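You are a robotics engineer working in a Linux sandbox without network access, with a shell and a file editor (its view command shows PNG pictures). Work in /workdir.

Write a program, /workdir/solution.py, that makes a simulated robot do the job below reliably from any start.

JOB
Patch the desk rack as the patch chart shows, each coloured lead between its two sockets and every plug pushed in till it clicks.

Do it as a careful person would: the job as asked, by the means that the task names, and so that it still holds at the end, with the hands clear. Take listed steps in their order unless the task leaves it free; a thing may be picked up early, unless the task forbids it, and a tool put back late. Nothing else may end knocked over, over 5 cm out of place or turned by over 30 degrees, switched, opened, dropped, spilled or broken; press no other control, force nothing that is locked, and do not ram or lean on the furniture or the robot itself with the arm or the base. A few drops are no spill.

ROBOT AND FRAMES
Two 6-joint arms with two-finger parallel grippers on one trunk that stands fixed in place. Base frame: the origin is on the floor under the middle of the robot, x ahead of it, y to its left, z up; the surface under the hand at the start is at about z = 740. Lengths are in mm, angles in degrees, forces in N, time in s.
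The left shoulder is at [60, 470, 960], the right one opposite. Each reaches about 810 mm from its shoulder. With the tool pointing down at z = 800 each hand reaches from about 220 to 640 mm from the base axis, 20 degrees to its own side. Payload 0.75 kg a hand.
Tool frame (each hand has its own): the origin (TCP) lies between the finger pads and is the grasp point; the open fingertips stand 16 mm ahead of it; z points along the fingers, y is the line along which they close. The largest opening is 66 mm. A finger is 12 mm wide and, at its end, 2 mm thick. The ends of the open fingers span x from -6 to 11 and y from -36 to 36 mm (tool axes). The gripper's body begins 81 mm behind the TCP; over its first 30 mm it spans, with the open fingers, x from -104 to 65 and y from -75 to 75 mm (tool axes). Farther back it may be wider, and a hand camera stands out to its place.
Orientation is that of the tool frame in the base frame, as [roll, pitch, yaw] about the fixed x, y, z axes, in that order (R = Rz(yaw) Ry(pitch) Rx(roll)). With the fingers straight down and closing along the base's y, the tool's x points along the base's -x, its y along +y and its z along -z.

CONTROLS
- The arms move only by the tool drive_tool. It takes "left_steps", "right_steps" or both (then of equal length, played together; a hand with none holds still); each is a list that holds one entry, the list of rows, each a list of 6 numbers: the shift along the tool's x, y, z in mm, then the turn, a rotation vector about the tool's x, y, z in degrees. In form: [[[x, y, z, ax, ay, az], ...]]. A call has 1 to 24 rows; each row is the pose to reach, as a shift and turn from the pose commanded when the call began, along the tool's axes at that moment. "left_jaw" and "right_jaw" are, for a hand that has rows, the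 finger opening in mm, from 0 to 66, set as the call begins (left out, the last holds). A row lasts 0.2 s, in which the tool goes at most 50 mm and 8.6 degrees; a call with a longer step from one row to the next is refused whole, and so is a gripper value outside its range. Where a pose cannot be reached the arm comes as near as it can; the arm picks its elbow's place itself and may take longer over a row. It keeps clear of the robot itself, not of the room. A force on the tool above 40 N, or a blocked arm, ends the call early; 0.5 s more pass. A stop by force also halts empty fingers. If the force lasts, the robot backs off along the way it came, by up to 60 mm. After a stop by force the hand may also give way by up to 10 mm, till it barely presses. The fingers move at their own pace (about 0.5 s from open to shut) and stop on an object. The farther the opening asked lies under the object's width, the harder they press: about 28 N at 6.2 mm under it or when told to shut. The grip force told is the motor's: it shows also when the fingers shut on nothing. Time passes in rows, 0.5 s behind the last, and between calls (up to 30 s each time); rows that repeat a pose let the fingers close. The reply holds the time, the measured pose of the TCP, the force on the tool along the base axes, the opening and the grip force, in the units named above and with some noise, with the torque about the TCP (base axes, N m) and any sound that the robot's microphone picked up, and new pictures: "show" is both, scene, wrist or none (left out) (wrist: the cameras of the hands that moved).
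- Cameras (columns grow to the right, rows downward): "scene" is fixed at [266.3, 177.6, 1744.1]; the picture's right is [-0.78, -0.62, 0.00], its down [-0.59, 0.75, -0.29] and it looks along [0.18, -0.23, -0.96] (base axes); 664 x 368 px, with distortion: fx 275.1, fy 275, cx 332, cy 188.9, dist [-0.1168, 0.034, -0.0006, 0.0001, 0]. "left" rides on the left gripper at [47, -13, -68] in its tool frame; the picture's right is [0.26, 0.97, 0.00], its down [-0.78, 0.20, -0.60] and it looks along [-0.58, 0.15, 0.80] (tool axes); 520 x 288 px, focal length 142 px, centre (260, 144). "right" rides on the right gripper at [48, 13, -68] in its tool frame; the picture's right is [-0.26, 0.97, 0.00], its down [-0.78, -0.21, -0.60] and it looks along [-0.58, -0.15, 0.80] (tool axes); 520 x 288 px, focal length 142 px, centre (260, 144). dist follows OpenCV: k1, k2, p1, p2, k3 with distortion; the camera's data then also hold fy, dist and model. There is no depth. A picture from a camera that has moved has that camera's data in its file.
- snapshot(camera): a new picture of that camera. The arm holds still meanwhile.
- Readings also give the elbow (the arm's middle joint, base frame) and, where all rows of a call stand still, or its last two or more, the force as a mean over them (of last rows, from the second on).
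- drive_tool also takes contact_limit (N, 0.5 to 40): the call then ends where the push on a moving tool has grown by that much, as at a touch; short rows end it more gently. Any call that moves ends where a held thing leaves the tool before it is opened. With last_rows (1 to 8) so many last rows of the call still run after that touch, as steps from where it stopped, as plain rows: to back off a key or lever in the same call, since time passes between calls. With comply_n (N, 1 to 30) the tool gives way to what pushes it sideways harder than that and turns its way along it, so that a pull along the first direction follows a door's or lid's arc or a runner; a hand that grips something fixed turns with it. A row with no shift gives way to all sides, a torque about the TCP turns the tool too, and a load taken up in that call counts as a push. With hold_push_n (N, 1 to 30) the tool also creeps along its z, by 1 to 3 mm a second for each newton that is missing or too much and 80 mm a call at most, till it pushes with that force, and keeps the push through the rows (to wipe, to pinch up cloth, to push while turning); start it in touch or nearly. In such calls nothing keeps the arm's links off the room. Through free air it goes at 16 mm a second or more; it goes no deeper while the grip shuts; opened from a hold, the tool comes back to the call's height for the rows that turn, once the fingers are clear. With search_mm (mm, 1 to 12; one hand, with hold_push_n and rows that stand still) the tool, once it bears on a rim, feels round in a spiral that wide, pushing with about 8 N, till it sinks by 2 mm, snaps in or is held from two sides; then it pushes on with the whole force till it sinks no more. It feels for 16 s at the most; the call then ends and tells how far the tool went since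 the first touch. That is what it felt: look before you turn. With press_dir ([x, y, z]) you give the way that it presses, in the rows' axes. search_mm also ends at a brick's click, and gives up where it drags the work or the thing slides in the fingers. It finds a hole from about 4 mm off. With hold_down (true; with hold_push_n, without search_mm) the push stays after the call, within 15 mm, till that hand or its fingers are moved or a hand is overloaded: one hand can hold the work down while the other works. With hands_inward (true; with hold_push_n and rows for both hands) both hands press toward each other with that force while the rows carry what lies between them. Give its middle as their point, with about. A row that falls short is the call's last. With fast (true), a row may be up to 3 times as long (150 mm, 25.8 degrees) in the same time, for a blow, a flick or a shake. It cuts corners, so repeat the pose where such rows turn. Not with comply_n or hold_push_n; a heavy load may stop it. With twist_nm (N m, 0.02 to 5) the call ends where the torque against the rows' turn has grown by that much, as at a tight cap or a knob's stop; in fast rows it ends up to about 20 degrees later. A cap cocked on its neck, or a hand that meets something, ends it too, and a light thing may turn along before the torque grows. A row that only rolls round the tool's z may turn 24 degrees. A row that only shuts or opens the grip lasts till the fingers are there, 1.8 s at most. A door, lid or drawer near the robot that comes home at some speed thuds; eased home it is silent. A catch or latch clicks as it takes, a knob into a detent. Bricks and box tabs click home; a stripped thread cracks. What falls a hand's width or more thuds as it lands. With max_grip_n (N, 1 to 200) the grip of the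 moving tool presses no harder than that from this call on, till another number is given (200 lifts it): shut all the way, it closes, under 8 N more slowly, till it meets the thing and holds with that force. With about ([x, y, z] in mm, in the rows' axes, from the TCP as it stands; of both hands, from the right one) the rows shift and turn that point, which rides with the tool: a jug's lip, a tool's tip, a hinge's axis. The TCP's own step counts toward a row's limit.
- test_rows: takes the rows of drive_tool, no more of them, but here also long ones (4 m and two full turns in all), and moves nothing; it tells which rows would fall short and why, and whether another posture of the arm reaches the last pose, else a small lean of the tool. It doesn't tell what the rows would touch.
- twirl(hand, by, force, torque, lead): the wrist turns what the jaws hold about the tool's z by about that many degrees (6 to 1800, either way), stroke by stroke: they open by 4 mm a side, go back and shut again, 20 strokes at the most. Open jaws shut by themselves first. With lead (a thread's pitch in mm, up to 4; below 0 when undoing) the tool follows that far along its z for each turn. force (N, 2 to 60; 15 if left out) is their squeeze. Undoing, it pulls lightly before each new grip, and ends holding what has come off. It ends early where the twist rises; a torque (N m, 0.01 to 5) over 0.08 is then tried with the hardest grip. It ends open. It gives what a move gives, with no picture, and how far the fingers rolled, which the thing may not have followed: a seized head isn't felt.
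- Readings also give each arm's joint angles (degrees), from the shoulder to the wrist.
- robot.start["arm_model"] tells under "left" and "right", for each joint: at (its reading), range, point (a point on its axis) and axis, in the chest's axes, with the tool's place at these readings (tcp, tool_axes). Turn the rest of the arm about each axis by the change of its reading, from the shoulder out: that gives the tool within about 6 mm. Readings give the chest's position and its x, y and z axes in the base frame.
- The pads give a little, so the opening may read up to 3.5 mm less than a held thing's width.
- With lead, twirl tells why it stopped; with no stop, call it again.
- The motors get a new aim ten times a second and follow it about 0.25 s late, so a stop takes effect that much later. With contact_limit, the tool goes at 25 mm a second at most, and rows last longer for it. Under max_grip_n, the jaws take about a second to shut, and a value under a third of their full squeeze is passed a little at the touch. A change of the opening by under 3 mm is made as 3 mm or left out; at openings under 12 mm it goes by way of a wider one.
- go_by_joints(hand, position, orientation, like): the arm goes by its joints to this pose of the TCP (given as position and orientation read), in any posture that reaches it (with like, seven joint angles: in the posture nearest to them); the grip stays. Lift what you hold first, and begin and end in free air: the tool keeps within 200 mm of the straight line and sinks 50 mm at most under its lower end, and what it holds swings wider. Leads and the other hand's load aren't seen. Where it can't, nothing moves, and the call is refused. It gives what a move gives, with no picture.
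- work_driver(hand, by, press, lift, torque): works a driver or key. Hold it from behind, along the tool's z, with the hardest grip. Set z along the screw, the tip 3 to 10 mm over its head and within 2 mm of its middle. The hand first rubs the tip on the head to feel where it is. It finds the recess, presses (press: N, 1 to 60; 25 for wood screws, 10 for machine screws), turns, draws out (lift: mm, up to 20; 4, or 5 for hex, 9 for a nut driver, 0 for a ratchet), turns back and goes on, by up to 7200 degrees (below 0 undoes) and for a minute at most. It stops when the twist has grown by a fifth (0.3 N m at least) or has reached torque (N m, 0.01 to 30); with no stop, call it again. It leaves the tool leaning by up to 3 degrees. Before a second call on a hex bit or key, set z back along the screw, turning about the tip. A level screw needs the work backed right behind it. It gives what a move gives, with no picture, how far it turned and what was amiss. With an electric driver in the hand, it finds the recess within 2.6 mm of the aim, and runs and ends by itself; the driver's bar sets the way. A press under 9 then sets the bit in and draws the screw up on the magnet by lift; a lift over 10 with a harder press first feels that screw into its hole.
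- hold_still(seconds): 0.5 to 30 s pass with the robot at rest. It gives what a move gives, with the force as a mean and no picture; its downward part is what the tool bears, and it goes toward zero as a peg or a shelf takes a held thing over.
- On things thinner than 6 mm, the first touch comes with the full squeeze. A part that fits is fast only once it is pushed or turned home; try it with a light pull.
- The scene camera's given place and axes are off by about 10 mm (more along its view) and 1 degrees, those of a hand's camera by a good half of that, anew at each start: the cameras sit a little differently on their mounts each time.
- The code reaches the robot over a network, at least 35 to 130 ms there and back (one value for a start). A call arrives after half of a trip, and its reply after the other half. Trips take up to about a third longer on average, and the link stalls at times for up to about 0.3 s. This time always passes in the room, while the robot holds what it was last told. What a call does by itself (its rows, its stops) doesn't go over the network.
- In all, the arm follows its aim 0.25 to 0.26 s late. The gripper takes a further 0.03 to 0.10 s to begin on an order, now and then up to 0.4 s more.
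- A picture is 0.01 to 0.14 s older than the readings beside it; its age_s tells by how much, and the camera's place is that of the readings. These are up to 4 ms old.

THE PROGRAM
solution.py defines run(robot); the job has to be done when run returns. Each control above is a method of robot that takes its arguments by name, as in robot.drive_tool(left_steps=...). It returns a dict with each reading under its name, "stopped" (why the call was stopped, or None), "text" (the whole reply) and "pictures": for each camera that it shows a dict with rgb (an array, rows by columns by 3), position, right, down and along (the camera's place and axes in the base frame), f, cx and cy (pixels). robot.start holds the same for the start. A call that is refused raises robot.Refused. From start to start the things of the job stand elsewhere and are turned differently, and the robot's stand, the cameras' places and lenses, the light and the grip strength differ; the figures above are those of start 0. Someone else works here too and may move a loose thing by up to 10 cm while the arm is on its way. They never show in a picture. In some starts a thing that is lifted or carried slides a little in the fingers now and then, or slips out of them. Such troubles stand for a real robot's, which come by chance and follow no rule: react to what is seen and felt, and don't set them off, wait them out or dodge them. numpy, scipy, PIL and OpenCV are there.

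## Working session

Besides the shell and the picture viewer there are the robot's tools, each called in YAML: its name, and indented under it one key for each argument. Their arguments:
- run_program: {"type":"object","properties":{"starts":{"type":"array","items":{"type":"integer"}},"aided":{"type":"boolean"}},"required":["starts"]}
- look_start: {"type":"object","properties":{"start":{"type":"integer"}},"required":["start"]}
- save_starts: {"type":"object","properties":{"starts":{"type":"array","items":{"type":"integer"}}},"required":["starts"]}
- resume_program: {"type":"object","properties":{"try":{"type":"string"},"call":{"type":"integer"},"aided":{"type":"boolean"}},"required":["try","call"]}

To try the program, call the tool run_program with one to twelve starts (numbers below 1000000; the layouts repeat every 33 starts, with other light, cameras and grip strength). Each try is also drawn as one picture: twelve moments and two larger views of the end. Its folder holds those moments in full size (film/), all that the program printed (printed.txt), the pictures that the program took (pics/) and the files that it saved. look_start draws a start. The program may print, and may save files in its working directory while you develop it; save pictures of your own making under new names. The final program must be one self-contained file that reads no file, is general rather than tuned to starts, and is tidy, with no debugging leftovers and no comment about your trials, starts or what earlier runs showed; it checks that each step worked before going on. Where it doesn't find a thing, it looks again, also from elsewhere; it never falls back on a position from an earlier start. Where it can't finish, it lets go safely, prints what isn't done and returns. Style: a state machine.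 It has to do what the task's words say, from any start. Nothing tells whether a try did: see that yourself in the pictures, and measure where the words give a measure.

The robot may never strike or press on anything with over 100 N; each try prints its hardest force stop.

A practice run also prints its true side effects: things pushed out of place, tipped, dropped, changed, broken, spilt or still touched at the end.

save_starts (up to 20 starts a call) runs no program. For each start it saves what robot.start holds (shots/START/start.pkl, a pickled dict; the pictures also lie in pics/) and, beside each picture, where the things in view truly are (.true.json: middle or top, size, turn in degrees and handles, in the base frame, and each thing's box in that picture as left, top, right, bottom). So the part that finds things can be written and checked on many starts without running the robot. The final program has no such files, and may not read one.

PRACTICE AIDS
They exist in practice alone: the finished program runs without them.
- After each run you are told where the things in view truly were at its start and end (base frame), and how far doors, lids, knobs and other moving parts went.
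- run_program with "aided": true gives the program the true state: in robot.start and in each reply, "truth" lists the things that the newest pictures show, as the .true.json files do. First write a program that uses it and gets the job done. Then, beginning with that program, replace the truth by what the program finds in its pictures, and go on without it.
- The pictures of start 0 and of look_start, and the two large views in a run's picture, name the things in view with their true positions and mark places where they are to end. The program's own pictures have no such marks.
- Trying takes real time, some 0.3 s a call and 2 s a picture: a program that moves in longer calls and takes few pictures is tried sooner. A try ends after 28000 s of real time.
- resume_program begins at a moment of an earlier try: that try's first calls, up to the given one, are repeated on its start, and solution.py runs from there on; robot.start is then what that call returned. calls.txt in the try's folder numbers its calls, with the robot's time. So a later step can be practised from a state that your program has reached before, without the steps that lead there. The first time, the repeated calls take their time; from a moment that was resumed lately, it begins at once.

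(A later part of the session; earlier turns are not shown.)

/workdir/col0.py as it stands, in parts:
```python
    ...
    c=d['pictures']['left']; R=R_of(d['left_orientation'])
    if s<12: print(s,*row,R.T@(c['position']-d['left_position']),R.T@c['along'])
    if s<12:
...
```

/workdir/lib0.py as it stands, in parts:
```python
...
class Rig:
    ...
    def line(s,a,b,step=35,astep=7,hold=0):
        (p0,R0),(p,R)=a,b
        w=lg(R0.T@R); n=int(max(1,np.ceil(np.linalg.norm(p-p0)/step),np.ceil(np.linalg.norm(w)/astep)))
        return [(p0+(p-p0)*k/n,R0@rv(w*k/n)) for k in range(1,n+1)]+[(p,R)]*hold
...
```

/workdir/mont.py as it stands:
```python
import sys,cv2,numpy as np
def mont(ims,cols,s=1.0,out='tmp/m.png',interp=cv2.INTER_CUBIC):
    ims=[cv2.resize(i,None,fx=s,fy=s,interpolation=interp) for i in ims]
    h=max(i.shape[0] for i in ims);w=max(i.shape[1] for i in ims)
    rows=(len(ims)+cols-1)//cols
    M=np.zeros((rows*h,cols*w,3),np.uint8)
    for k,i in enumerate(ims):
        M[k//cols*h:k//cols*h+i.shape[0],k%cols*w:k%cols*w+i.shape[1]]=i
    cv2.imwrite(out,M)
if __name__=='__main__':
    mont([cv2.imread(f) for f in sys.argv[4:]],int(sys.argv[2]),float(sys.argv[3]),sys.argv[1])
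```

View /workdir/tmp/a.png

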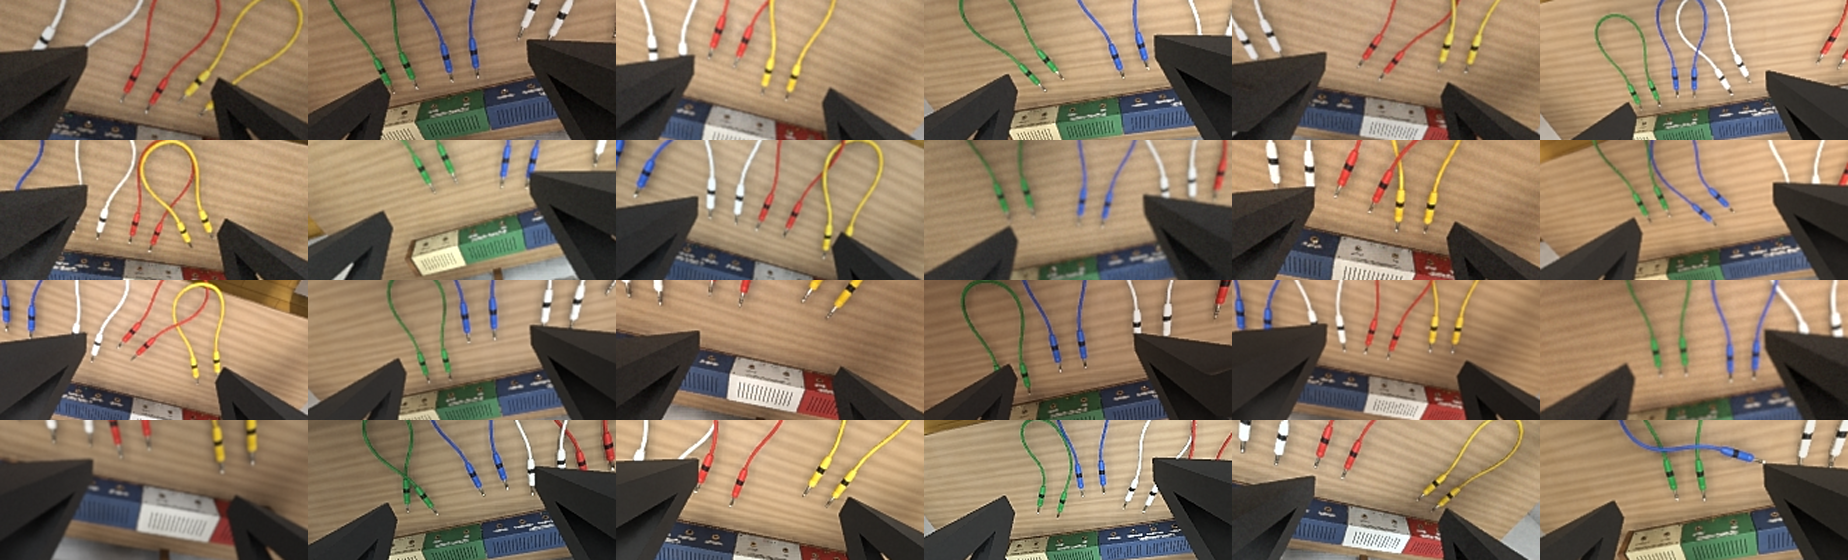

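```bash
mkdir -p /workdir/src; cd /workdir; cat > src/a_geometry.py <<'E'
import cv2
import numpy as np
from scipy.optimize import least_squares
from scipy.spatial.transform import Rotation

X, Y, Z = np.eye(3)
HANDS = ("left", "right")


# ---------------------------------------------------------------- geometry

def rot(vector):
    """Matrix of a rotation vector in degrees."""
    return cv2.Rodrigues(np.radians(np.asarray(vector, float)))[0]


def unrot(matrix):
    """Rotation vector in degrees of a matrix."""
    return np.degrees(Rotation.from_matrix(matrix).as_rotvec())


def unit(v):
    return v / (np.linalg.norm(v, axis=-1, keepdims=True) + 1e-12)


def wrap(angle):
    return (angle + 180.0) % 360.0 - 180.0


def heading(yaw):
    return np.array([np.cos(np.radians(yaw)), np.sin(np.radians(yaw)), 0.0])


class Pose:
    """A rigid frame: its origin p and its axes, the columns of R."""

    def __init__(self, p, R=np.eye(3)):
        self.p = np.array(p, float)
        self.R = np.array(R, float)

    def __matmul__(self, other):
        return Pose(self.p + self.R @ other.p, self.R @ other.R)

    def __call__(self, points):
        return np.asarray(points, float) @ self.R.T + self.p

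    def inv(self):
        return Pose(-self.R.T @ self.p, self.R.T)

    def moved(self, step):
        """Shifted by step[:3] and turned about its origin by step[3:]."""
        return Pose(self.p + step[:3], rot(step[3:]) @ self.R)

    def shifted(self, shift):
        return Pose(self.p + shift, self.R)

    def minus(self, other):
        """The step that moves the other pose onto this one."""
        return np.r_[self.p - other.p, unrot(self.R @ other.R.T)]


def robust_fit(residual, start, scale, prior, rounds=6):
    """Gauss-Newton with Cauchy weights and a Gaussian prior of the given spread round zero.

    Returns the parameters, their covariance and the residuals."""
    x = np.array(start, float)
    pull = np.diag(1.0 / np.asarray(prior, float) ** 2)
    r = residual(x)
    jacobian = np.stack([(residual(x + 0.01 * e) - r) / 0.01 for e in np.eye(len(x))], 1)
    for k in range(rounds):
        weight = 1.0 / (1.0 + (r / (scale * max(1.0, 4.0 - k))) ** 2)
        normal = jacobian.T @ (jacobian * weight[:, None]) + pull
        x -= np.linalg.solve(normal, jacobian.T @ (weight * r) + pull @ x)
        r = residual(x)
    return x, np.linalg.inv(normal), r


def best_of_swarm(score, spread, rounds=9, size=400):
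    """Cross-entropy search round zero; score takes a batch of parameter rows."""
    rng = np.random.default_rng(0)
    spread = np.asarray(spread, float)
    mean, root = np.zeros(len(spread)), np.diag(spread)
    for k in range(rounds):
        swarm = mean + rng.normal(size=(size * (4 if k == 0 else 1), len(spread))) @ root.T
        swarm[0] = mean
        values = score(swarm)
        elite = swarm[np.argsort(-values)[:size // 10]]
        offsets = elite - mean
        mean = elite.mean(0)
        root = np.linalg.cholesky(0.5 * offsets.T @ offsets / len(elite)
                                  + 0.7 * np.cov(elite.T) + np.diag(0.004 * spread) ** 2)
    return mean, float(score(mean[None])[0])

E
cat > src/b_picture.py <<'E'

# ---------------------------------------------------------------- pictures

WOOD = np.array([180.0, 148.0, 115.0])
PAINTS = {
    "wood": [(180, 148, 115), (115, 90, 66), (75, 52, 34)],
    "dark": [(28, 27, 27), (62, 62, 64)],
    "white": [(235, 235, 235), (150, 147, 142)],
    "cream": [(228, 216, 172), (150, 135, 100)],
    "red": [(205, 55, 48), (110, 26, 22)],
    "yellow": [(240, 205, 45), (170, 135, 20)],
    "blue": [(50, 90, 210), (68, 90, 138), (36, 46, 76)],
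    "green": [(50, 150, 60), (78, 148, 98), (42, 80, 48)],
}
PAINT = {name: k for k, name in enumerate(PAINTS)}


def colour_features(rgb):
    rgb = np.asarray(rgb, np.float32)
    total = rgb.sum(-1) + 45.0
    r, g, b = (rgb[..., k] for k in range(3))
    return np.stack([(r - g) / total * 38.0, (b - g) / total * 30.0, np.log(total) * 3.0], -1)


class Picture:
    """A camera picture; pose is the camera's frame (right, down, along) as the robot gives it."""

    def __init__(self, data):
        self.rgb = np.asarray(data["rgb"], np.float32)
        axes = np.stack([data["right"], data["down"], data["along"]], 1)
        self.pose = Pose(data["position"], Rotation.from_matrix(axes).as_matrix())
        self.focal = np.array([data["f"], data.get("fy", data["f"])])
        self.centre = np.array([data["cx"], data["cy"]]) - 0.5
        self.dist = data.get("dist")
        self.size = np.array(self.rgb.shape[1::-1])
        self.blocked = np.zeros(self.rgb.shape[:2], np.uint8)
        self.rgb = self._balanced()
        self._paints = None

    def _balanced(self):
        """The picture with the desk's wood brought to its standard colour."""
        pixels = self.rgb[::3, ::3].reshape(-1, 3) + 1.0
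        ratio = np.log(pixels[:, ::2] / pixels[:, 1:2])
        lit = pixels[:, 1] > 70
        middle = np.log(WOOD[::2] / WOOD[1])
        for reach in (0.13, 0.08, 0.06):
            wood = lit & (np.abs(ratio - middle).max(1) < reach)
            if wood.mean() < 0.02:
                return self.rgb
            middle = np.median(ratio[wood], 0)
        green = np.percentile(pixels[wood, 1], 60)
        return self.rgb * (WOOD / (green * np.exp([middle[0], 0.0, middle[1]]))).astype(np.float32)

    @property
    def paints(self):
        """For each paint, a map of how surely a pixel has it."""
        if self._paints is None:
            features = colour_features(cv2.GaussianBlur(self.rgb, (0, 0), 0.6))
            cost = np.stack([np.min([((features - colour_features(c)) ** 2).sum(-1) for c in shades], 0)
                             for shades in PAINTS.values()])
            odds = np.exp(cost.min(0) - cost)
            self._paints = (odds / odds.sum(0)).astype(np.float32)
        return self._paints

    def pixel(self, local):
        """Pixels of points given in the camera's frame."""
        depth = local[..., 2:]
        xy = local[..., :2] / np.maximum(depth, 1.0)
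        if self.dist is not None:
            k1, k2, p1, p2, k3 = self.dist
            x, y = np.clip(xy[..., 0], -3, 3), np.clip(xy[..., 1], -3, 3)
            r = x * x + y * y
            grow = 1 + r * (k1 + r * (k2 + r * k3))
            xy = np.stack([x * grow + 2 * p1 * x * y + p2 * (r + 2 * x * x),
                           y * grow + p1 * (r + 2 * y * y) + 2 * p2 * x * y], -1)
        return np.where(depth > 1.0, xy * self.focal + self.centre, -1e4)

    def project(self, camera, points):
        return self.pixel((points - camera.p) @ camera.R)

    def free(self, uv, margin=2.0):
        """Whether pixels lie in the picture and aren't hidden by the hand."""
        inside = ((uv >= margin) & (uv <= self.size - 1 - margin)).all(-1)
        col, row = np.moveaxis(np.clip(np.rint(uv), 0, self.size - 1).astype(int), -1, 0)
        return inside & (self.blocked[row, col] == 0)

    def paint_at(self, paint, uv):
        col, row = np.moveaxis(np.clip(np.rint(uv), 0, self.size - 1).astype(int), -1, 0)
        return self.paints[paint, row, col]


def sample(image, uv):
    """Bilinear samples of an image at an array of pixels."""
    flat = np.asarray(uv, np.float32).reshape(-1, 2)
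    count = len(flat)
    flat = np.concatenate([flat, np.zeros((-count % 1024, 2), np.float32)]).reshape(-1, 1024, 2)
    values = cv2.remap(image, flat, None, cv2.INTER_LINEAR, borderMode=cv2.BORDER_REPLICATE)
    return values.reshape(-1, *image.shape[2:])[:count].reshape(*uv.shape[:-1], *image.shape[2:])


def find_edges(picture, uv, normal, reach, ridge, group, breadth=1.0):
    """Search along each normal for a step in colour or, where ridge is set, a dark line.

    Steps of one group share their two colours. Returns the offsets in pixels and their strengths."""
    pace = 0.5
    offsets = np.arange(-reach - 2.0, reach + 2.01, pace)
    along = normal[:, ::-1] * [1, -1]
    grid = uv[:, None] + offsets[:, None] * normal[:, None]
    breadth = np.broadcast_to(breadth, len(uv))[:, None, None]
    profile = sum(sample(picture.rgb, grid + k * breadth * along[:, None]) for k in (-1, 0, 1)) / 3
    slope = 0.5 * (profile[:, 5:-3] - profile[:, 3:-5] + profile[:, 6:-2] - profile[:, 2:-6])
    change = profile[:, -4:].mean(1) - profile[:, :4].mean(1)
    for g in np.unique(group):
        change[group == g] = np.median(change[group == g], 0)
    grey = profile.mean(-1)
    hollow = 0.5 * (grey[:, 1:-7] + grey[:, 7:-1]) - 0.25 * (grey[:, 3:-5] + 2 * grey[:, 4:-4] + grey[:, 5:-3])
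    response = np.where(ridge[:, None], 1.5 * hollow, np.einsum("nkc,nc->nk", slope, unit(change)))
    peak = np.clip(response.argmax(1), 1, response.shape[1] - 2)
    before, best, after = (response[np.arange(len(uv)), peak + k] for k in (-1, 0, 1))
    is_peak = (best >= before) & (best >= after) & (best > 0)
    fraction = np.clip(0.5 * (after - before) / np.maximum(2 * best - before - after, 1e-6), -0.5, 0.5)
    return offsets[peak + 4] + fraction * pace, np.where(is_peak, best, 0.0)


def edge_spread(strength):
    """Standard error in pixels of an edge of this strength."""
    return np.hypot(0.25, 4.0 / np.maximum(strength, 1.0))

E
cat > src/c_rack.py <<'E'

# ---------------------------------------------------------------- the rack
# Desk frame: origin on the desk under the middle of the rack's face, x into the rack, y to the left.

RACK = dict(top=70.0, foot=6.0, depth=60.0, b1=141.0, b2=279.0, b3=390.0, pitch=8.0, v0=11.5, v1=47.0,
            inset=6.0, gap=2.0, c1=210.0, c2=335.0, s0=12.0, s1=64.0, sx=-0.5)
MODULE_PAINTS = ("red", "white", "blue", "green", "cream")
VENT_COUNTS = (10, 13, 31, 13, 10)
SOCKET_Y = np.array([360, 310, 244, 176, 100, 50, 0, -50, -100, -176, -244, -310, -360], float)
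SOCKET_Z = 34.0
STEP, VENT, VENT_END, SCREW, SEAM = range(5)


def rack_edges(m=RACK):
    """Points on the rack's edges: place, direction along and across the edge, kind and group."""
    seams = np.array([m["b3"], m["b2"], m["b1"], -m["b1"], -m["b2"], -m["b3"]])
    centres = (m["c2"], m["c1"], 0, -m["c1"], -m["c2"])
    rows = []

    def add(points, along, across, kind):
        group = rows[-1][-1] + 1 if rows else 0
        rows.extend([*point, *along, *across, kind, group] for point in points)

    for k, count in enumerate(VENT_COUNTS):
        ys = np.linspace(seams[k] - 10, seams[k + 1] + 10, count * 3 // 2)
        add([(0, y, m["top"]) for y in ys], Y, X, STEP)
        add([(m["depth"], y, m["top"]) for y in ys], Y, X, STEP)
        add([(0, y, m["foot"]) for y in ys], Y, Z, STEP)
        vents = centres[k] + (np.arange(count) - (count - 1) / 2) * m["pitch"]
        add([(x, y, m["top"]) for y in vents for x in (17, 29, 41)], X, Y, VENT)
        add([(m["v0"], y, m["top"]) for y in vents], Y, X, VENT_END)
        add([(m["v1"], y, m["top"]) for y in vents], Y, X, VENT_END)
        ends = (seams[k] - m["inset"] - (k > 0), seams[k + 1] + m["inset"] + (k < 4))
        screws = [(m["sx"], y, z) for y in ends for z in (m["s0"], m["s1"])]
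        add(screws, Y, Z, SCREW)
        add(screws, Z, Y, SCREW)
        if k:
            add([(x, seams[k], m["top"]) for x in np.linspace(5, 55, 9)], X, Y, SEAM)
            add([(0, seams[k], z) for z in np.linspace(14, 62, 7)], Z, Y, SEAM)
    rows = np.array(rows)
    return rows[:, :3], rows[:, 3:6], rows[:, 6:9], rows[:, 9].astype(int), rows[:, 10].astype(int)


def rack_patches():
    """Points on and round the rack, with the paint that each has."""
    m = RACK
    seams = np.array([m["b3"], m["b2"], m["b1"], -m["b1"], -m["b2"], -m["b3"]])
    rows = []
    for k, name in enumerate(MODULE_PAINTS):
        left, right, paint = seams[k], seams[k + 1], PAINT[name]
        for y in np.linspace(left - 6, right + 6, int((left - right) / 16)):
            rows += [(x, y, m["top"], paint) for x in (5, 55)]
            rows += [(0, y, z, paint) for z in (11, 24)]
            rows += [(x, y, 0, PAINT["wood"]) for x in (-8, -20)]
            rows += [(m["depth"] + x, y, m["top"], PAINT["wood"]) for x in (5, 12)]
        for y in (left - 4, left - 12, right + 4, right + 12):
            rows += [(x, y, m["top"], paint) for x in np.linspace(6, 54, 5)]
            rows += [(0, y, z, paint) for z in np.linspace(18, 56, 4)]
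    for y in (m["b3"] + 6, -m["b3"] - 6):
        rows += [(x, y, m["top"] + 2, PAINT["wood"]) for x in np.linspace(0, 60, 10)]
    rows = np.array(rows)
    return rows[:, :3], rows[:, 3].astype(int)


RACK_EDGES = rack_edges()
RACK_PATCHES = rack_patches()


def swarm_pixels(picture, camera, steps, points):
    """Pixels of the points for each of a batch of small moves of the camera."""
    turns = Rotation.from_rotvec(np.radians(steps[:, 3:])).as_matrix() @ camera.R
    return picture.pixel((points - (camera.p + steps[:, :3])[:, None]) @ turns)


def match_rack_colours(picture, camera, spread):
    """The camera pose near the given one from which the rack's colours agree best, and how well."""
    points, paints = RACK_PATCHES
    uv = picture.project(camera, points)
    near = (np.abs(uv - picture.centre) < picture.size / 2 + 40).all(1)
    points, paints = points[near], paints[near]
    if len(points) < 30:
        return camera, 0.0
    weight = np.minimum(np.linalg.norm(points - camera.p, axis=1), 400.0) ** -1
    weight /= weight.mean()

    def score(steps):
        uv = swarm_pixels(picture, camera, steps, points)
        seen = picture.free(uv, 0) * weight
        agree = (picture.paint_at(paints, uv) * seen).sum(1) / (seen.sum(1) + 20)
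        return agree - 0.004 * ((steps / spread) ** 2).sum(1)

    step, value = best_of_swarm(score, spread)
    return camera.moved(step), value


def measure_rack_edges(picture, camera, reach, kinds, edges=None):
    """Edge points of the rack found near where the camera pose expects them."""
    points, along, across, kind, group = edges or RACK_EDGES
    uv = picture.project(camera, points)
    tangent = picture.project(camera, points + along) - uv
    sideways = picture.project(camera, points + across) - uv
    normal = unit(tangent)[:, ::-1] * [1, -1]
    normal[kind == VENT_END] = unit(sideways)[kind == VENT_END]
    scale = np.abs((normal * sideways).sum(1))
    least = np.array([0.1, 0.55, 0.5, 0.4, 0.2])[kind]
    use = np.isin(kind, kinds) & picture.free(uv, reach + 2) & (scale > least)
    use &= (kind != VENT_END) | (np.linalg.norm(tangent, axis=1) > 0.8)
    use &= (points[:, 0] < 1) | (camera.p[2] > RACK["top"] + 10)
    index = np.flatnonzero(use)
    if len(index) < 10:
        return index[:0], uv[:0], normal[:0], scale[:0]
    uv, normal, kind = uv[index], normal[index], kind[index]
    offset, strength = find_edges(picture, uv, normal, reach, np.isin(kind, (VENT, SCREW)), group[index],
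                                  np.where(np.isin(kind, (VENT_END, SCREW)), 0.3, 1.0))
    good = strength > 5
    spread = edge_spread(strength) * np.array([1.3, 1.0, 1.5, 0.8, 2.0])[kind]
    return index[good], (uv + offset[:, None] * normal)[good], normal[good], spread[good]


def fit_rack_edges(picture, camera, spread):
    """Refine a camera pose on the rack's edges. Returns it, its covariance and the edges that agree."""
    prior, step, cover, agreeing = camera, np.zeros(6), np.diag(np.square(spread)), 0
    coarse, fine = (STEP, SEAM), (STEP, SEAM, VENT, VENT_END, SCREW)
    for reach, kinds in ((5, coarse), (3, coarse), (2, fine), (1.5, fine), (1.5, fine)):
        index, found, normal, error = measure_rack_edges(picture, prior.moved(step), reach, kinds)
        if len(index) < 20:
            return prior, cover, 0
        points = RACK_EDGES[0][index]
        step, cover, residual = robust_fit(
            lambda s: ((picture.project(prior.moved(s), points) - found) * normal).sum(1) / error,
            step, 1.5, spread)
        agreeing = int((np.abs(residual * error) < 0.6).sum())
    return prior.moved(step), cover, agreeing

E
cat > dev.py <<'E'
import glob,pickle,time,json,sys
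for _f in sorted(glob.glob('/workdir/src/*.py')): exec(compile(open(_f).read(),_f,'exec'))
from mont import mont
np.set_printoptions(suppress=True,precision=2,linewidth=170)
def bgr(pic,s=1):
    return cv2.resize(np.clip(pic.rgb[...,::-1],0,255).astype(np.uint8),None,fx=s,fy=s,interpolation=cv2.INTER_CUBIC)
def dots(im,uv,s,col=(255,0,255),r=1):
    for u in np.asarray(uv).reshape(-1,2):
        if np.abs(u).max()<5000: cv2.circle(im,tuple(np.rint(((u+.5)*s-.5)*16).astype(int)),int(r*16),col,-1,cv2.LINE_AA,4)
def rectify(pic,cam,o,a,b,w,h,img=None):
    i,j=np.meshgrid(np.arange(w),np.arange(h))
    uv=pic.project(cam,np.array(o,float)+i[...,None]*np.array(a,float)+j[...,None]*np.array(b,float))
    return cv2.remap(pic.rgb if img is None else img,uv.astype(np.float32),None,cv2.INTER_CUBIC),pic.free(uv)
E
cat > t1.py <<'E'
from dev import *
V=[];ims=[]
for run in ('004','005'):
  L=pickle.load(open(f'runs/{run}_start0/log.pkl','rb'))
  for i,e in enumerate(L):
    if e['tag'] in('chart','chart2','front') or (run=='005' and i==0): continue
    for k,p in e['rep']['pictures'].items():
        pic=Picture(p); t=time.time()
        if k!='scene': pic.blocked[:]=cv2.dilate(cv2.morphologyEx((pic.paints[PAINT['dark']]>.6).astype(np.uint8),cv2.MORPH_OPEN,np.ones((9,9))),np.ones((7,7)))
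        elif i: continue
        cam0=pic.pose.shifted([-568,35,-740]); sp=np.array([12,12,12,2,2,2.])
        cam,v=match_rack_colours(pic,cam0,sp); t1=time.time()
        cam2,cov,n=fit_rack_edges(pic,cam,sp)
        print(run,i,k,e['tag'],round(v,2),n,cam2.minus(cam0),cam2.minus(cam),np.sqrt(np.diag(cov)),round(t1-t,2),round(time.time()-t1,2))
        V.append((run,i,k,e,pic,cam2,n))
        im=bgr(pic,2); dots(im,pic.project(cam2,RACK_EDGES[0]),2); ims.append(im[:300])
pickle.dump([(a,b,c,d,f,g) for a,b,c,d,e,f,g in V],open('tmp/V.pkl','wb'))
mont([ims[k] for k in (4,9,10,12,13,16,19,20,27,30)],2,1,'tmp/a.png')
E
python3 t1.py
```

```text
004 0 scene start 0.53 132 [13.07 11.84 -9.16 -1.16  1.35  2.9 ] [12.6  10.49 -7.94 -1.19  0.22  1.95] [8.47 6.73 4.21 0.36 0.52 0.14] 0.39 0.01
004 0 right start 0.72 142 [20.73 23.37  2.21  0.32 -0.14 -0.05] [ 23.73  20.34 -12.89  -2.12   1.02  -2.36] [1.31 1.64 1.3  0.17 0.24 0.14] 0.27 0.01
004 0 left start 0.68 142 [22.26  5.88  6.45  1.15  3.63  2.42] [23.95 -1.11  2.63  0.68  2.48  1.07] [1.1  2.14 1.21 0.18 0.23 0.22] 0.27 0.01
004 2 left a 0.69 148 [18.43 29.07 18.36 -1.83  4.51  0.58] [23.49 11.21 14.28 -2.01  4.79 -0.51] [0.6  0.73 0.7  0.08 0.16 0.14] 0.2 0.01
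004 3 left b 0.56 140 [13.96 28.97 14.59 -0.21  4.05  2.43] [29.61  8.25  0.55 -0.89  3.71 -0.1 ] [0.39 0.79 0.56 0.13 0.15 0.17] 0.18 0.01
004 4 left c 0.59 110 [12.8  31.19  9.57  0.15  2.73  3.46] [ 6.43  1.31  4.05 -0.49  2.74  0.07] [0.28 0.54 0.4  0.07 0.13 0.16] 0.17 0.01
004 5 left c2 0.58 81 [18.39 44.86  7.71 -0.73  2.34 -0.74] [ 8.59 12.66  0.44 -1.13  1.4  -3.66] [0.25 0.31 0.33 0.04 0.11 0.08] 0.17 0.01
004 6 left c3 0.53 66 [-8.2  21.45 12.24  2.    0.38  5.92] [  7.41 -11.86   3.07   2.37   0.93   2.26] [1.34 1.37 1.86 0.2  0.63 0.36] 0.21 0.01
004 8 left e 0.59 249 [10.47 25.89  5.69 -1.26  1.44  1.32] [14.66 -3.23 -3.17  0.31  1.15  0.78] [0.42 0.43 0.43 0.06 0.12 0.07] 0.28 0.01
004 9 left f 0.37 0 [18.35  3.22  6.5  -0.43 -2.39  1.65] [0. 0. 0. 0. 0. 0.] [12. 12. 12.  2.  2.  2.] 0.08 0.0
004 10 left g 0.63 221 [10.07 35.17  4.4  -0.84  1.15  2.09] [ 8.2  10.56  1.02 -1.76  1.38 -1.58] [0.33 0.18 0.31 0.05 0.09 0.04] 0.23 0.01
004 11 left h 0.68 299 [15.95 41.61  7.32 -0.18  0.58  3.5 ] [ 6.56  5.54  4.55 -0.61  1.77 -0.96] [0.36 0.16 0.36 0.03 0.11 0.03] 0.3 0.01
004 12 left i 0.72 41 [11.78 42.5   5.42 -0.32  0.94 -0.1 ] [ 5.54  9.4  -2.93 -1.26 -0.15 -3.26] [0.69 0.38 0.51 0.11 0.21 0.11] 0.14 0.01
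004 13 left j 0.62 49 [  4.88  36.01 -25.82   1.06   2.89   2.58] [ 3.18  4.37 -1.58 -0.88  1.49 -0.42] [0.35 0.59 0.43 0.32 0.12 0.14] 0.16 0.01
005 2 left a 0.7 112 [19.04 35.19  5.99 -0.65  3.78  0.28] [22.28 17.1   9.13 -2.06  3.47 -1.13] [0.84 1.13 0.94 0.11 0.19 0.13] 0.27 0.01
005 15 left top 0.64 216 [  8.84  33.96 -10.57  -1.37  -0.51   1.06] [  7.82   1.11 -12.7   -0.68  -1.    -0.78] [0.44 0.34 0.38 0.06 0.08 0.04] 0.25 0.01
005 16 left top 0.64 220 [11.21 35.87  9.94  0.04  2.22  1.92] [ 9.83  2.15  4.95 -0.39  2.15 -0.06] [0.54 0.29 0.49 0.08 0.08 0.06] 0.21 0.01
005 17 left top 0.69 111 [ 9.78 26.8   9.63  1.25  1.15  4.08] [ 4.09 -3.35  3.76  0.32  1.43  0.79] [0.3  0.29 0.32 0.08 0.07 0.05] 0.16 0.01
005 18 left work 0.44 57 [ 9.62 26.58 -9.79  0.17 -2.04  3.39] [  5.14  -7.46 -10.3   -1.3   -1.31  -0.67] [0.4  0.18 0.37 0.13 0.15 0.06] 0.14 0.01
005 19 left work 0.54 32 [ -6.74  30.76 -15.3    3.16  -0.95   3.04] [-5.79  0.22  4.82  1.48 -1.16 -0.39] [0.72 0.66 0.22 0.25 0.3  0.12] 0.14 0.01
005 20 left work 0.53 42 [  0.24  19.93 -11.11   2.35   1.16   2.51] [ 4.36  3.56 -3.06 -1.82  1.4  -0.47] [0.59 0.81 0.5  0.26 0.19 0.13] 0.18 0.01
005 21 left work 0.46 141 [17.76  0.7  22.84 -0.46  7.26  2.43] [15.61  2.49  8.88 -0.04  7.3  -0.04] [0.21 0.13 0.28 0.05 0.11 0.04] 0.2 0.01
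005 22 left work 0.46 94 [ 23.77 -11.27  23.97  -0.49   9.76   2.35] [19.13 -8.36 10.24 -0.35  9.61 -0.27] [0.29 0.18 0.34 0.08 0.13 0.07] 0.17 0.01
005 49 left park 0.69 50 [11.26 24.27 12.98 -1.46  2.28  1.37] [ 5.21 11.9   8.18 -1.43  2.28  0.47] [6.55 7.02 3.56 0.58 0.72 0.43] 0.13 0.01
005 50 right a 0.68 183 [24.69 17.78 -9.94  0.96 -1.6   1.39] [  8.93 -10.28  -9.9    1.12  -0.52   1.71] [0.5  0.62 0.49 0.06 0.11 0.06] 0.29 0.01
005 63 right top 0.69 302 [11.89 26.2  -3.73 -1.07 -0.1  -0.47] [ 6.57  0.47  1.8  -0.34  0.54  0.51] [0.38 0.24 0.28 0.05 0.08 0.03] 0.23 0.01
005 64 right top 0.76 237 [10.84 25.82 -2.99 -1.03 -0.27 -0.39] [ 7.97 -2.69 -3.31  0.3  -0.17  1.37] [0.38 0.21 0.3  0.05 0.07 0.04] 0.19 0.01
005 65 right top 0.75 106 [-6.05 27.75  1.9  -1.1  -2.94 -0.15] [-3.17 11.18 -5.81 -1.74 -2.66 -1.37] [0.42 0.43 0.31 0.1  0.08 0.07] 0.15 0.01
005 66 right work 0.58 36 [-2.82  3.4  -4.3   0.58 -1.9   1.67] [ 2.3  -2.64 -5.76  1.36 -0.6   1.67] [0.36 0.28 0.35 0.11 0.13 0.07] 0.14 0.01
005 67 right work 0.63 53 [-0.76 31.06 -6.93 -1.65 -1.94 -2.38] [-1.87  8.38 -2.86 -1.59 -2.13 -1.18] [0.33 0.17 0.28 0.1  0.13 0.07] 0.14 0.01
005 68 right work 0.62 45 [ 2.35 14.34 14.6  -0.94  2.   -1.25] [ 2.06 -1.13 14.49 -1.89  2.02 -1.51] [0.28 0.23 0.25 0.09 0.12 0.04] 0.15 0.01
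005 69 right work 0.61 39 [ 0.82 18.89 -6.17  2.28 -1.07  0.09] [-0.45  1.23 -2.42  0.37 -0.66 -0.68] [0.4  0.19 0.36 0.1  0.16 0.05] 0.15 0.01
005 70 right work 0.57 166 [ 9.27 26.87 -5.13 -1.09  0.02 -0.09] [ 7.79 20.2  -6.79 -0.36 -0.36 -0.1 ] [0.15 0.13 0.21 0.04 0.06 0.03] 0.2 0.01
005 97 right park 0.62 0 [-5.33 -3.5   4.75  1.56  0.22  0.94] [0. 0. 0. 0. 0. 0.] [12. 12. 12.  2.  2.  2.] 0.13 0.0
```

View /workdir/tmp/a.png

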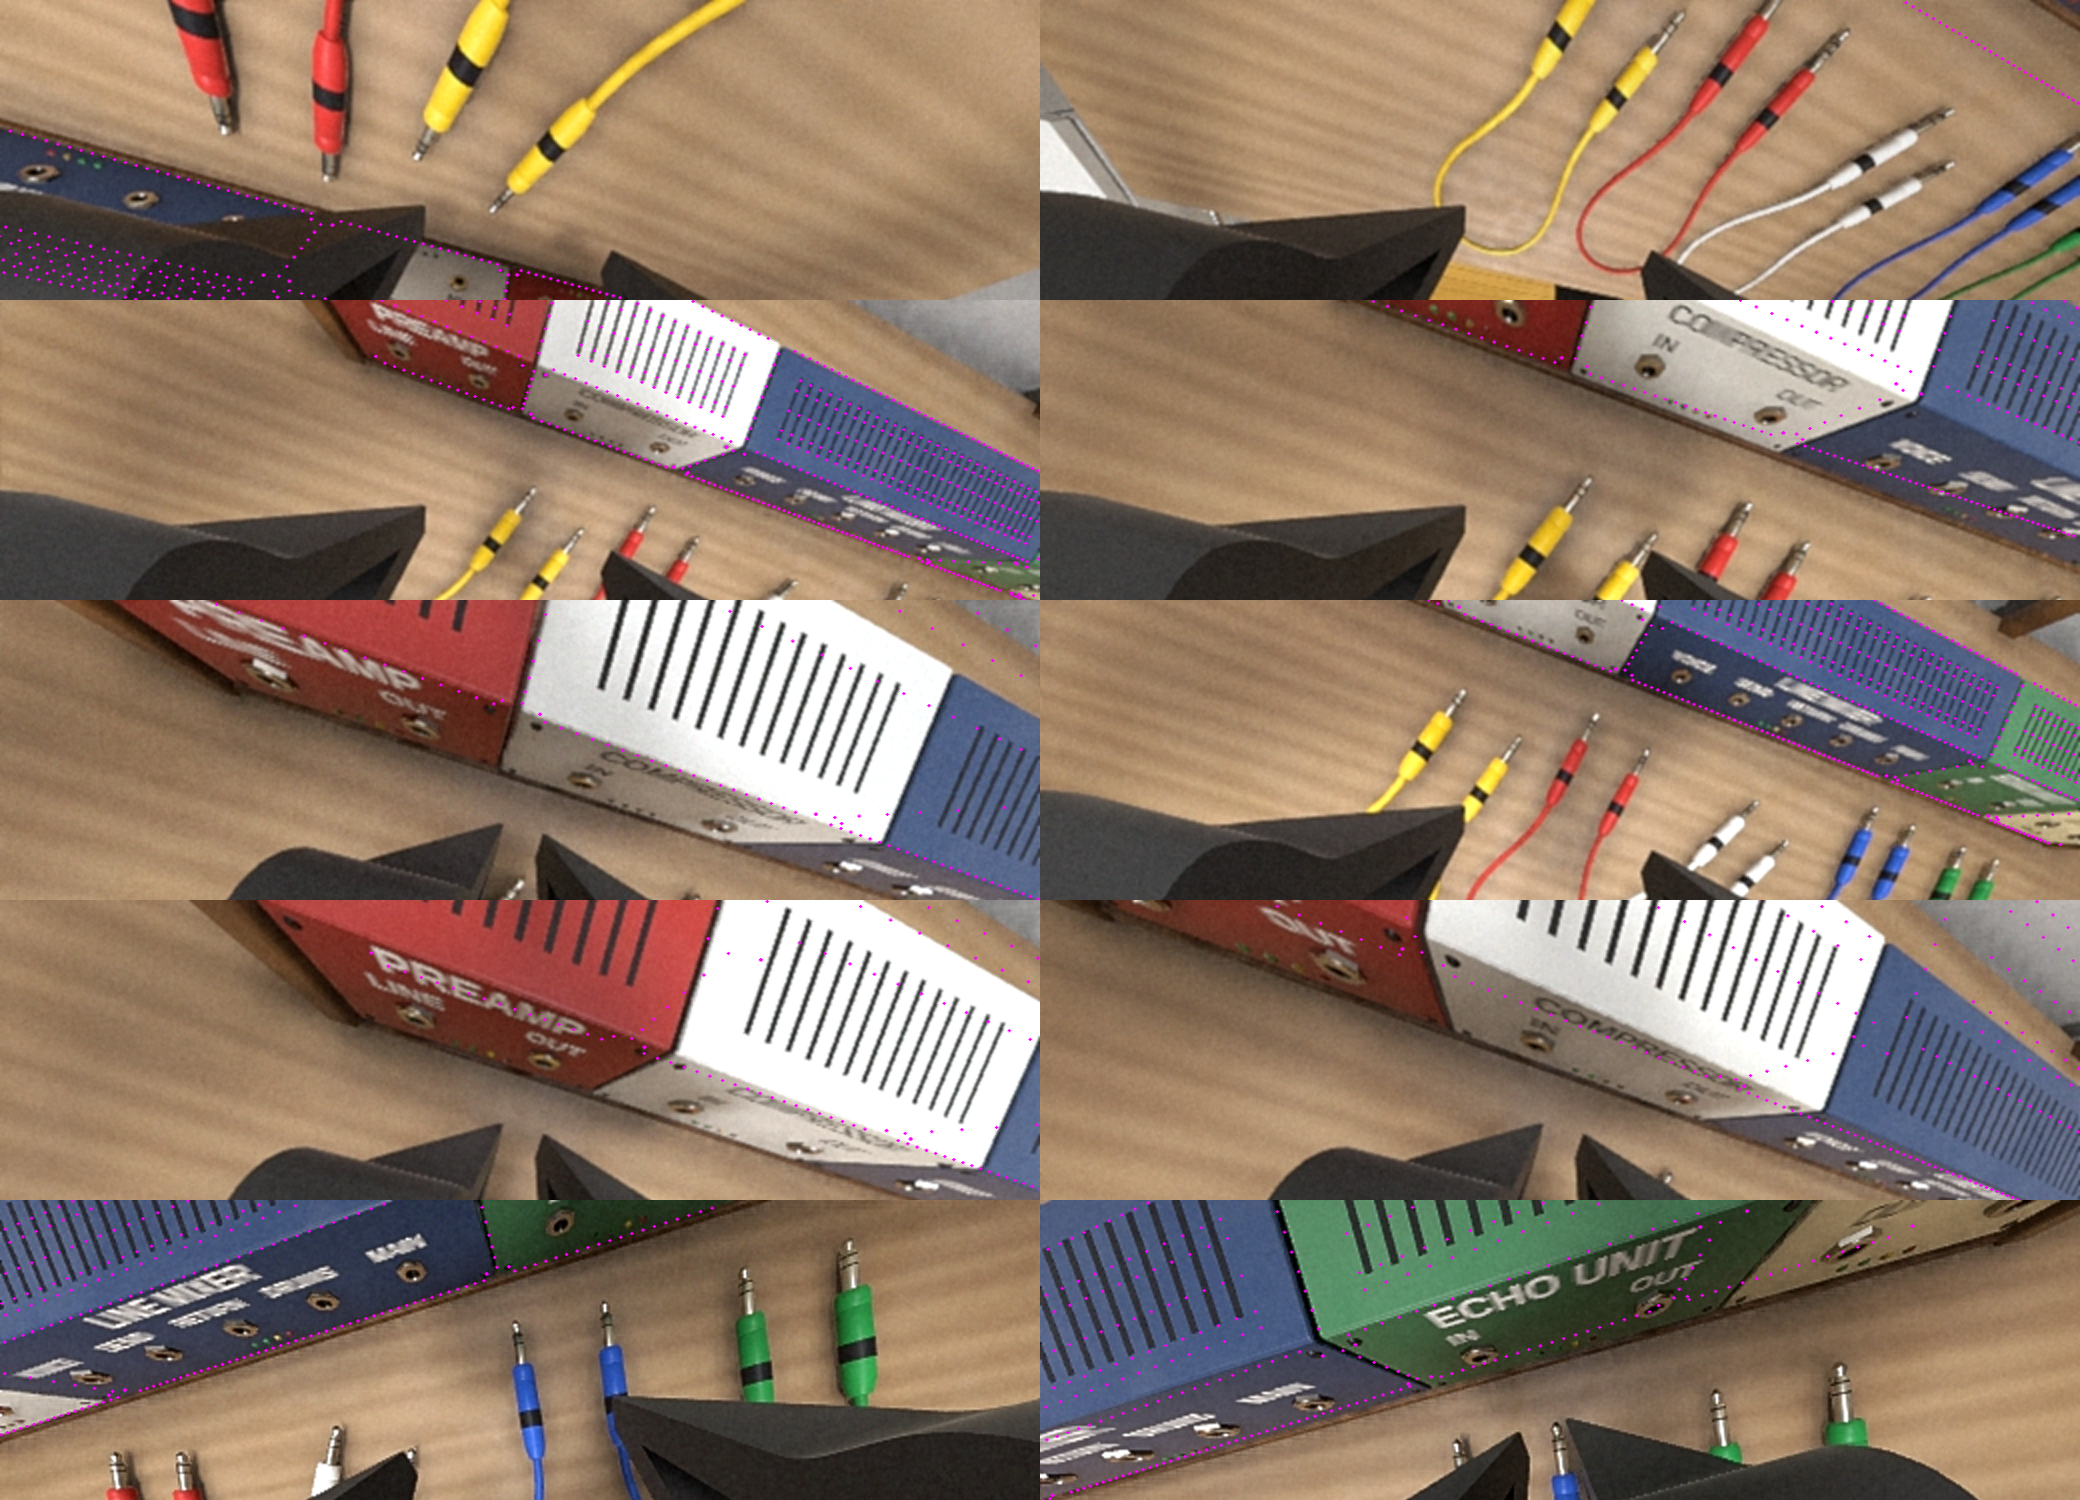

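```bash
cd /workdir; python3 - <<'E'
import re
s=open('src/c_rack.py').read()
s=s.replace("return agree - 0.004 * ((steps / spread) ** 2).sum(1)","return agree - 0.002 * ((steps / spread) ** 2).sum(1)")
new='''def match_rack_outline(picture, camera, spread, reach=14):
    """The camera pose near the given one that puts the rack's outline on the picture's edges."""
    points, along, _, kind, _ = RACK_EDGES
    uv = picture.project(camera, points)
    use = np.isin(kind, (STEP, SEAM)) & picture.free(uv, 0)
    if use.sum() < 20:
        return camera
    points, uv, kind = points[use], uv[use], kind[use]
    tangent = unit(picture.project(camera, points + along[use]) - uv)
    normal = tangent[:, ::-1] * [1, -1]
    grid = uv[:, None] + np.arange(-reach - 1, reach + 2)[:, None] * normal[:, None]
    colour = sum(sample(picture.rgb, grid + k * tangent[:, None]) for k in (-4, -2, 0, 2, 4)) / 5
    colour = np.log(colour + 20.0)
    strength = np.tanh(np.linalg.norm(colour[:, 2:] - colour[:, :-2], axis=2) / 0.3) * picture.free(grid[:, 1:-1], 0)
    strength = (strength - strength.mean(1, keepdims=True)) * np.where(kind == SEAM, 1.5, 1.0)[:, None]
    slope = np.stack([((picture.project(camera.moved(0.01 * e), points) - uv) * normal).sum(1) * 100
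                      for e in np.eye(6)], 1)
    root = np.linalg.cholesky(np.linalg.inv(np.diag(np.asarray(spread) ** -2.0) + slope.T @ slope / len(slope) / 12))
    table = np.pad(cv2.GaussianBlur(strength.astype(np.float32), (7, 1), 1.0), ((0, 0), (1, 1)))

    def score(rows):
        column = np.clip(np.rint(rows @ root.T @ slope.T) + reach + 1, 0, 2 * reach + 2).astype(int)
        return table[np.arange(len(table)), column].mean(1) - 0.001 * (rows ** 2).sum(1)

    return camera.moved(root @ best_of_swarm(score, np.ones(6), 12, 800)[0])


def measure_rack_edges('''
s=s.replace('def measure_rack_edges(',new,1)
s=s.replace("((5, coarse), (3, coarse), (2, fine)","((3, coarse), (2, coarse), (2, fine)")
open('src/c_rack.py','w').write(s)
s=open('t1.py').read()
s=s.replace("[-568,35,-740]","[-557,62,-738]").replace("t1=time.time()","cam=match_rack_outline(pic,cam,sp); t1=time.time()")
s=s.replace(",np.sqrt(np.diag(cov)),round(t1-t,2),round(time.time()-t1,2))",",round(t1-t,2))")
s=s.replace("ims.append(im[:300])","pal=np.array([[90,130,170],[0,0,0],[255,255,255],[170,230,230],[0,0,255],[0,255,255],[255,0,0],[0,200,0]]); ims.append(np.hstack([cv2.resize(im[:300],None,fx=.5,fy=.5,interpolation=cv2.INTER_AREA),np.einsum('kij,kc->ijc',pic.paints,pal)[:150].astype(np.uint8)]))")
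s=s.replace("(4,9,10,12,13,16,19,20,27,30)],2,1","(4,10,12,13,19,20,21,22,27,29,30,31)],2,1")
open('t1.py','w').write(s)
E
python3 t1.py
```

```text
004 0 scene start 0.53 221 [-10.23 -22.29  -9.27   0.09  -0.21   0.47] [-16.54 -21.75   3.28   1.24  -0.82   0.36] 0.42
004 0 right start 0.73 154 [  9.08   7.12 -21.36  -1.31  -2.4   -1.31] [-11.59  -7.2   -8.95   0.86  -2.21   0.72] 0.29
004 0 left start 0.67 146 [ 7.41 -0.49 16.97 -0.86  4.7  -0.21] [  2.63 -12.6    9.81   1.18   1.4    0.97] 0.3
004 2 left a 0.7 129 [15.29  5.89 -2.26 -1.87  2.32  0.47] [ 1.56  4.6  -6.72 -0.38 -0.65 -0.49] 0.22
004 3 left b 0.58 115 [14.12  3.16  1.98  0.02  2.6   2.85] [-3.43 -1.96  0.58  0.69  0.2   0.66] 0.2
004 4 left c 0.6 110 [1.82 4.19 7.64 0.15 2.75 3.46] [-2.06  0.21 -4.04 -0.14 -1.25  0.17] 0.19
004 5 left c2 0.61 107 [ 1.35  7.68  6.6  -0.21  2.35  2.64] [-4.12 -5.28  1.76  0.07  0.73  1.97] 0.19
004 6 left c3 0.55 106 [-16.4    7.07  13.47  -0.07  -0.25   2.54] [-0.9   3.55  9.44 -0.88  2.28 -1.66] 0.21
004 8 left e 0.63 222 [ 8.53  2.95 -5.12 -2.13  1.1   0.08] [-0.48 -6.52 -1.73  0.68 -0.32  0.83] 0.38
004 9 left f 0.4 14 [ 4.76 -0.6   2.61 -2.5  -2.18  2.79] [-0.53  0.   -0.24 -0.05  0.07  0.12] 0.11
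004 10 left g 0.66 217 [-1.61 10.63 -7.53 -1.19 -0.72  1.67] [-2.78  0.26 -4.51  0.37 -1.19  0.34] 0.27
004 11 left h 0.76 300 [ 5.1  14.63  5.44 -0.18  0.62  3.5 ] [-1.6  -0.6   1.62  0.1   0.14  0.24] 0.3
004 12 left i 0.74 101 [ 5.1  10.91  5.75 -0.28  1.74  2.28] [ 1.88 -0.92  0.17  0.15  0.6   0.12] 0.15
004 13 left j 0.67 43 [  0.78  12.62 -34.68  -0.94   4.93   1.79] [-0.67  0.84 -0.3  -0.4  -0.12 -0.12] 0.17
005 2 left a 0.71 159 [ 5.35 19.14 -7.63 -2.54  1.56 -0.53] [ -0.2   13.14 -20.47  -1.53  -3.06  -0.94] 0.25
005 15 left top 0.69 243 [ 2.15  8.11  4.44 -0.85  2.38  1.5 ] [-1.78  1.19 -0.68 -0.04 -0.29 -0.05] 0.29
005 16 left top 0.69 170 [  7.38   8.33 -14.88  -1.89   0.13   0.62] [-3.56 -6.29 -1.43  0.47 -0.76  0.54] 0.26
005 17 left top 0.72 110 [-1.23 -0.2   7.65  1.25  1.15  4.08] [-0.76 -3.98  3.69  0.83  0.53  0.72] 0.19
005 18 left work 0.66 119 [ 3.3  12.33  4.   -0.79  1.37  2.99] [-0.66  0.41 -0.32 -0.11  0.25  0.49] 0.16
005 19 left work 0.6 30 [-13.03  22.24 -30.18   2.37  -0.2    3.5 ] [ 6.48  6.87 -3.38 -0.98  1.42 -0.95] 0.16
005 20 left work 0.66 76 [ -6.92   8.3  -39.83  -1.96   0.75   1.41] [ 2.94 10.37 -4.56 -3.68  0.2  -2.16] 0.22
005 21 left work 0.56 203 [ 3.01 11.96  3.17 -0.55  0.21  2.44] [-4.67  0.38 -0.92  0.38 -1.5   0.45] 0.25
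005 22 left work 0.47 161 [ 6.22  6.97 -0.37 -0.94 -0.85  1.77] [-4.82  0.61  1.04  0.59 -1.53  0.45] 0.2
005 49 left park 0.72 53 [-4.61  8.95  8.61 -2.19  1.42  0.79] [ 1.34 -4.08  2.4   0.21  0.55  0.25] 0.16
005 50 right a 0.72 189 [ 14.03  -9.69 -12.06   1.01  -1.58   1.43] [ 3.02 -9.54 -9.94  1.05 -1.15  1.31] 0.33
005 63 right top 0.72 302 [ 0.91 -0.81 -5.75 -1.06 -0.09 -0.47] [-1.95  0.64 -2.16  0.01 -0.45 -0.09] 0.29
005 64 right top 0.78 237 [-0.1  -1.19 -5.03 -1.02 -0.27 -0.39] [-1.24 -1.04 -0.89  0.05 -0.28  0.12] 0.23
005 65 right top 0.76 119 [ 1.72 -0.11 -6.18 -0.89  0.52 -0.  ] [ 7.6  -0.62 -1.82  0.37  1.64  0.1 ] 0.18
005 66 right work 0.6 95 [ 1.36 -1.81 -8.66  0.66  0.88  0.38] [ 0.35 -1.3  -0.06  1.01  0.13  0.21] 0.16
005 67 right work 0.63 82 [ 0.92  1.02 -7.85 -0.61  0.51 -0.54] [ 2.3  -2.24 -0.22  0.76  0.71  0.17] 0.16
005 68 right work 0.61 115 [-7.07 -1.78 -8.75 -0.83 -3.82  0.02] [-2.59  1.23  0.13 -0.78 -1.37 -0.12] 0.17
005 69 right work 0.64 121 [  3.27  -6.05 -14.52   0.47  -0.93   0.43] [-0.07 -1.86 -0.19  0.02 -0.23  0.05] 0.17
005 70 right work 0.58 167 [-1.71 -0.12 -7.15 -1.09  0.02 -0.09] [-0.87 -3.59  1.71 -0.06  0.    0.16] 0.2
005 97 right park 0.61 44 [-0.98 -1.22  1.61 -0.43  0.54  0.45] [ 0.55 -0.01  7.44 -0.44  0.67 -0.07] 0.16
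```

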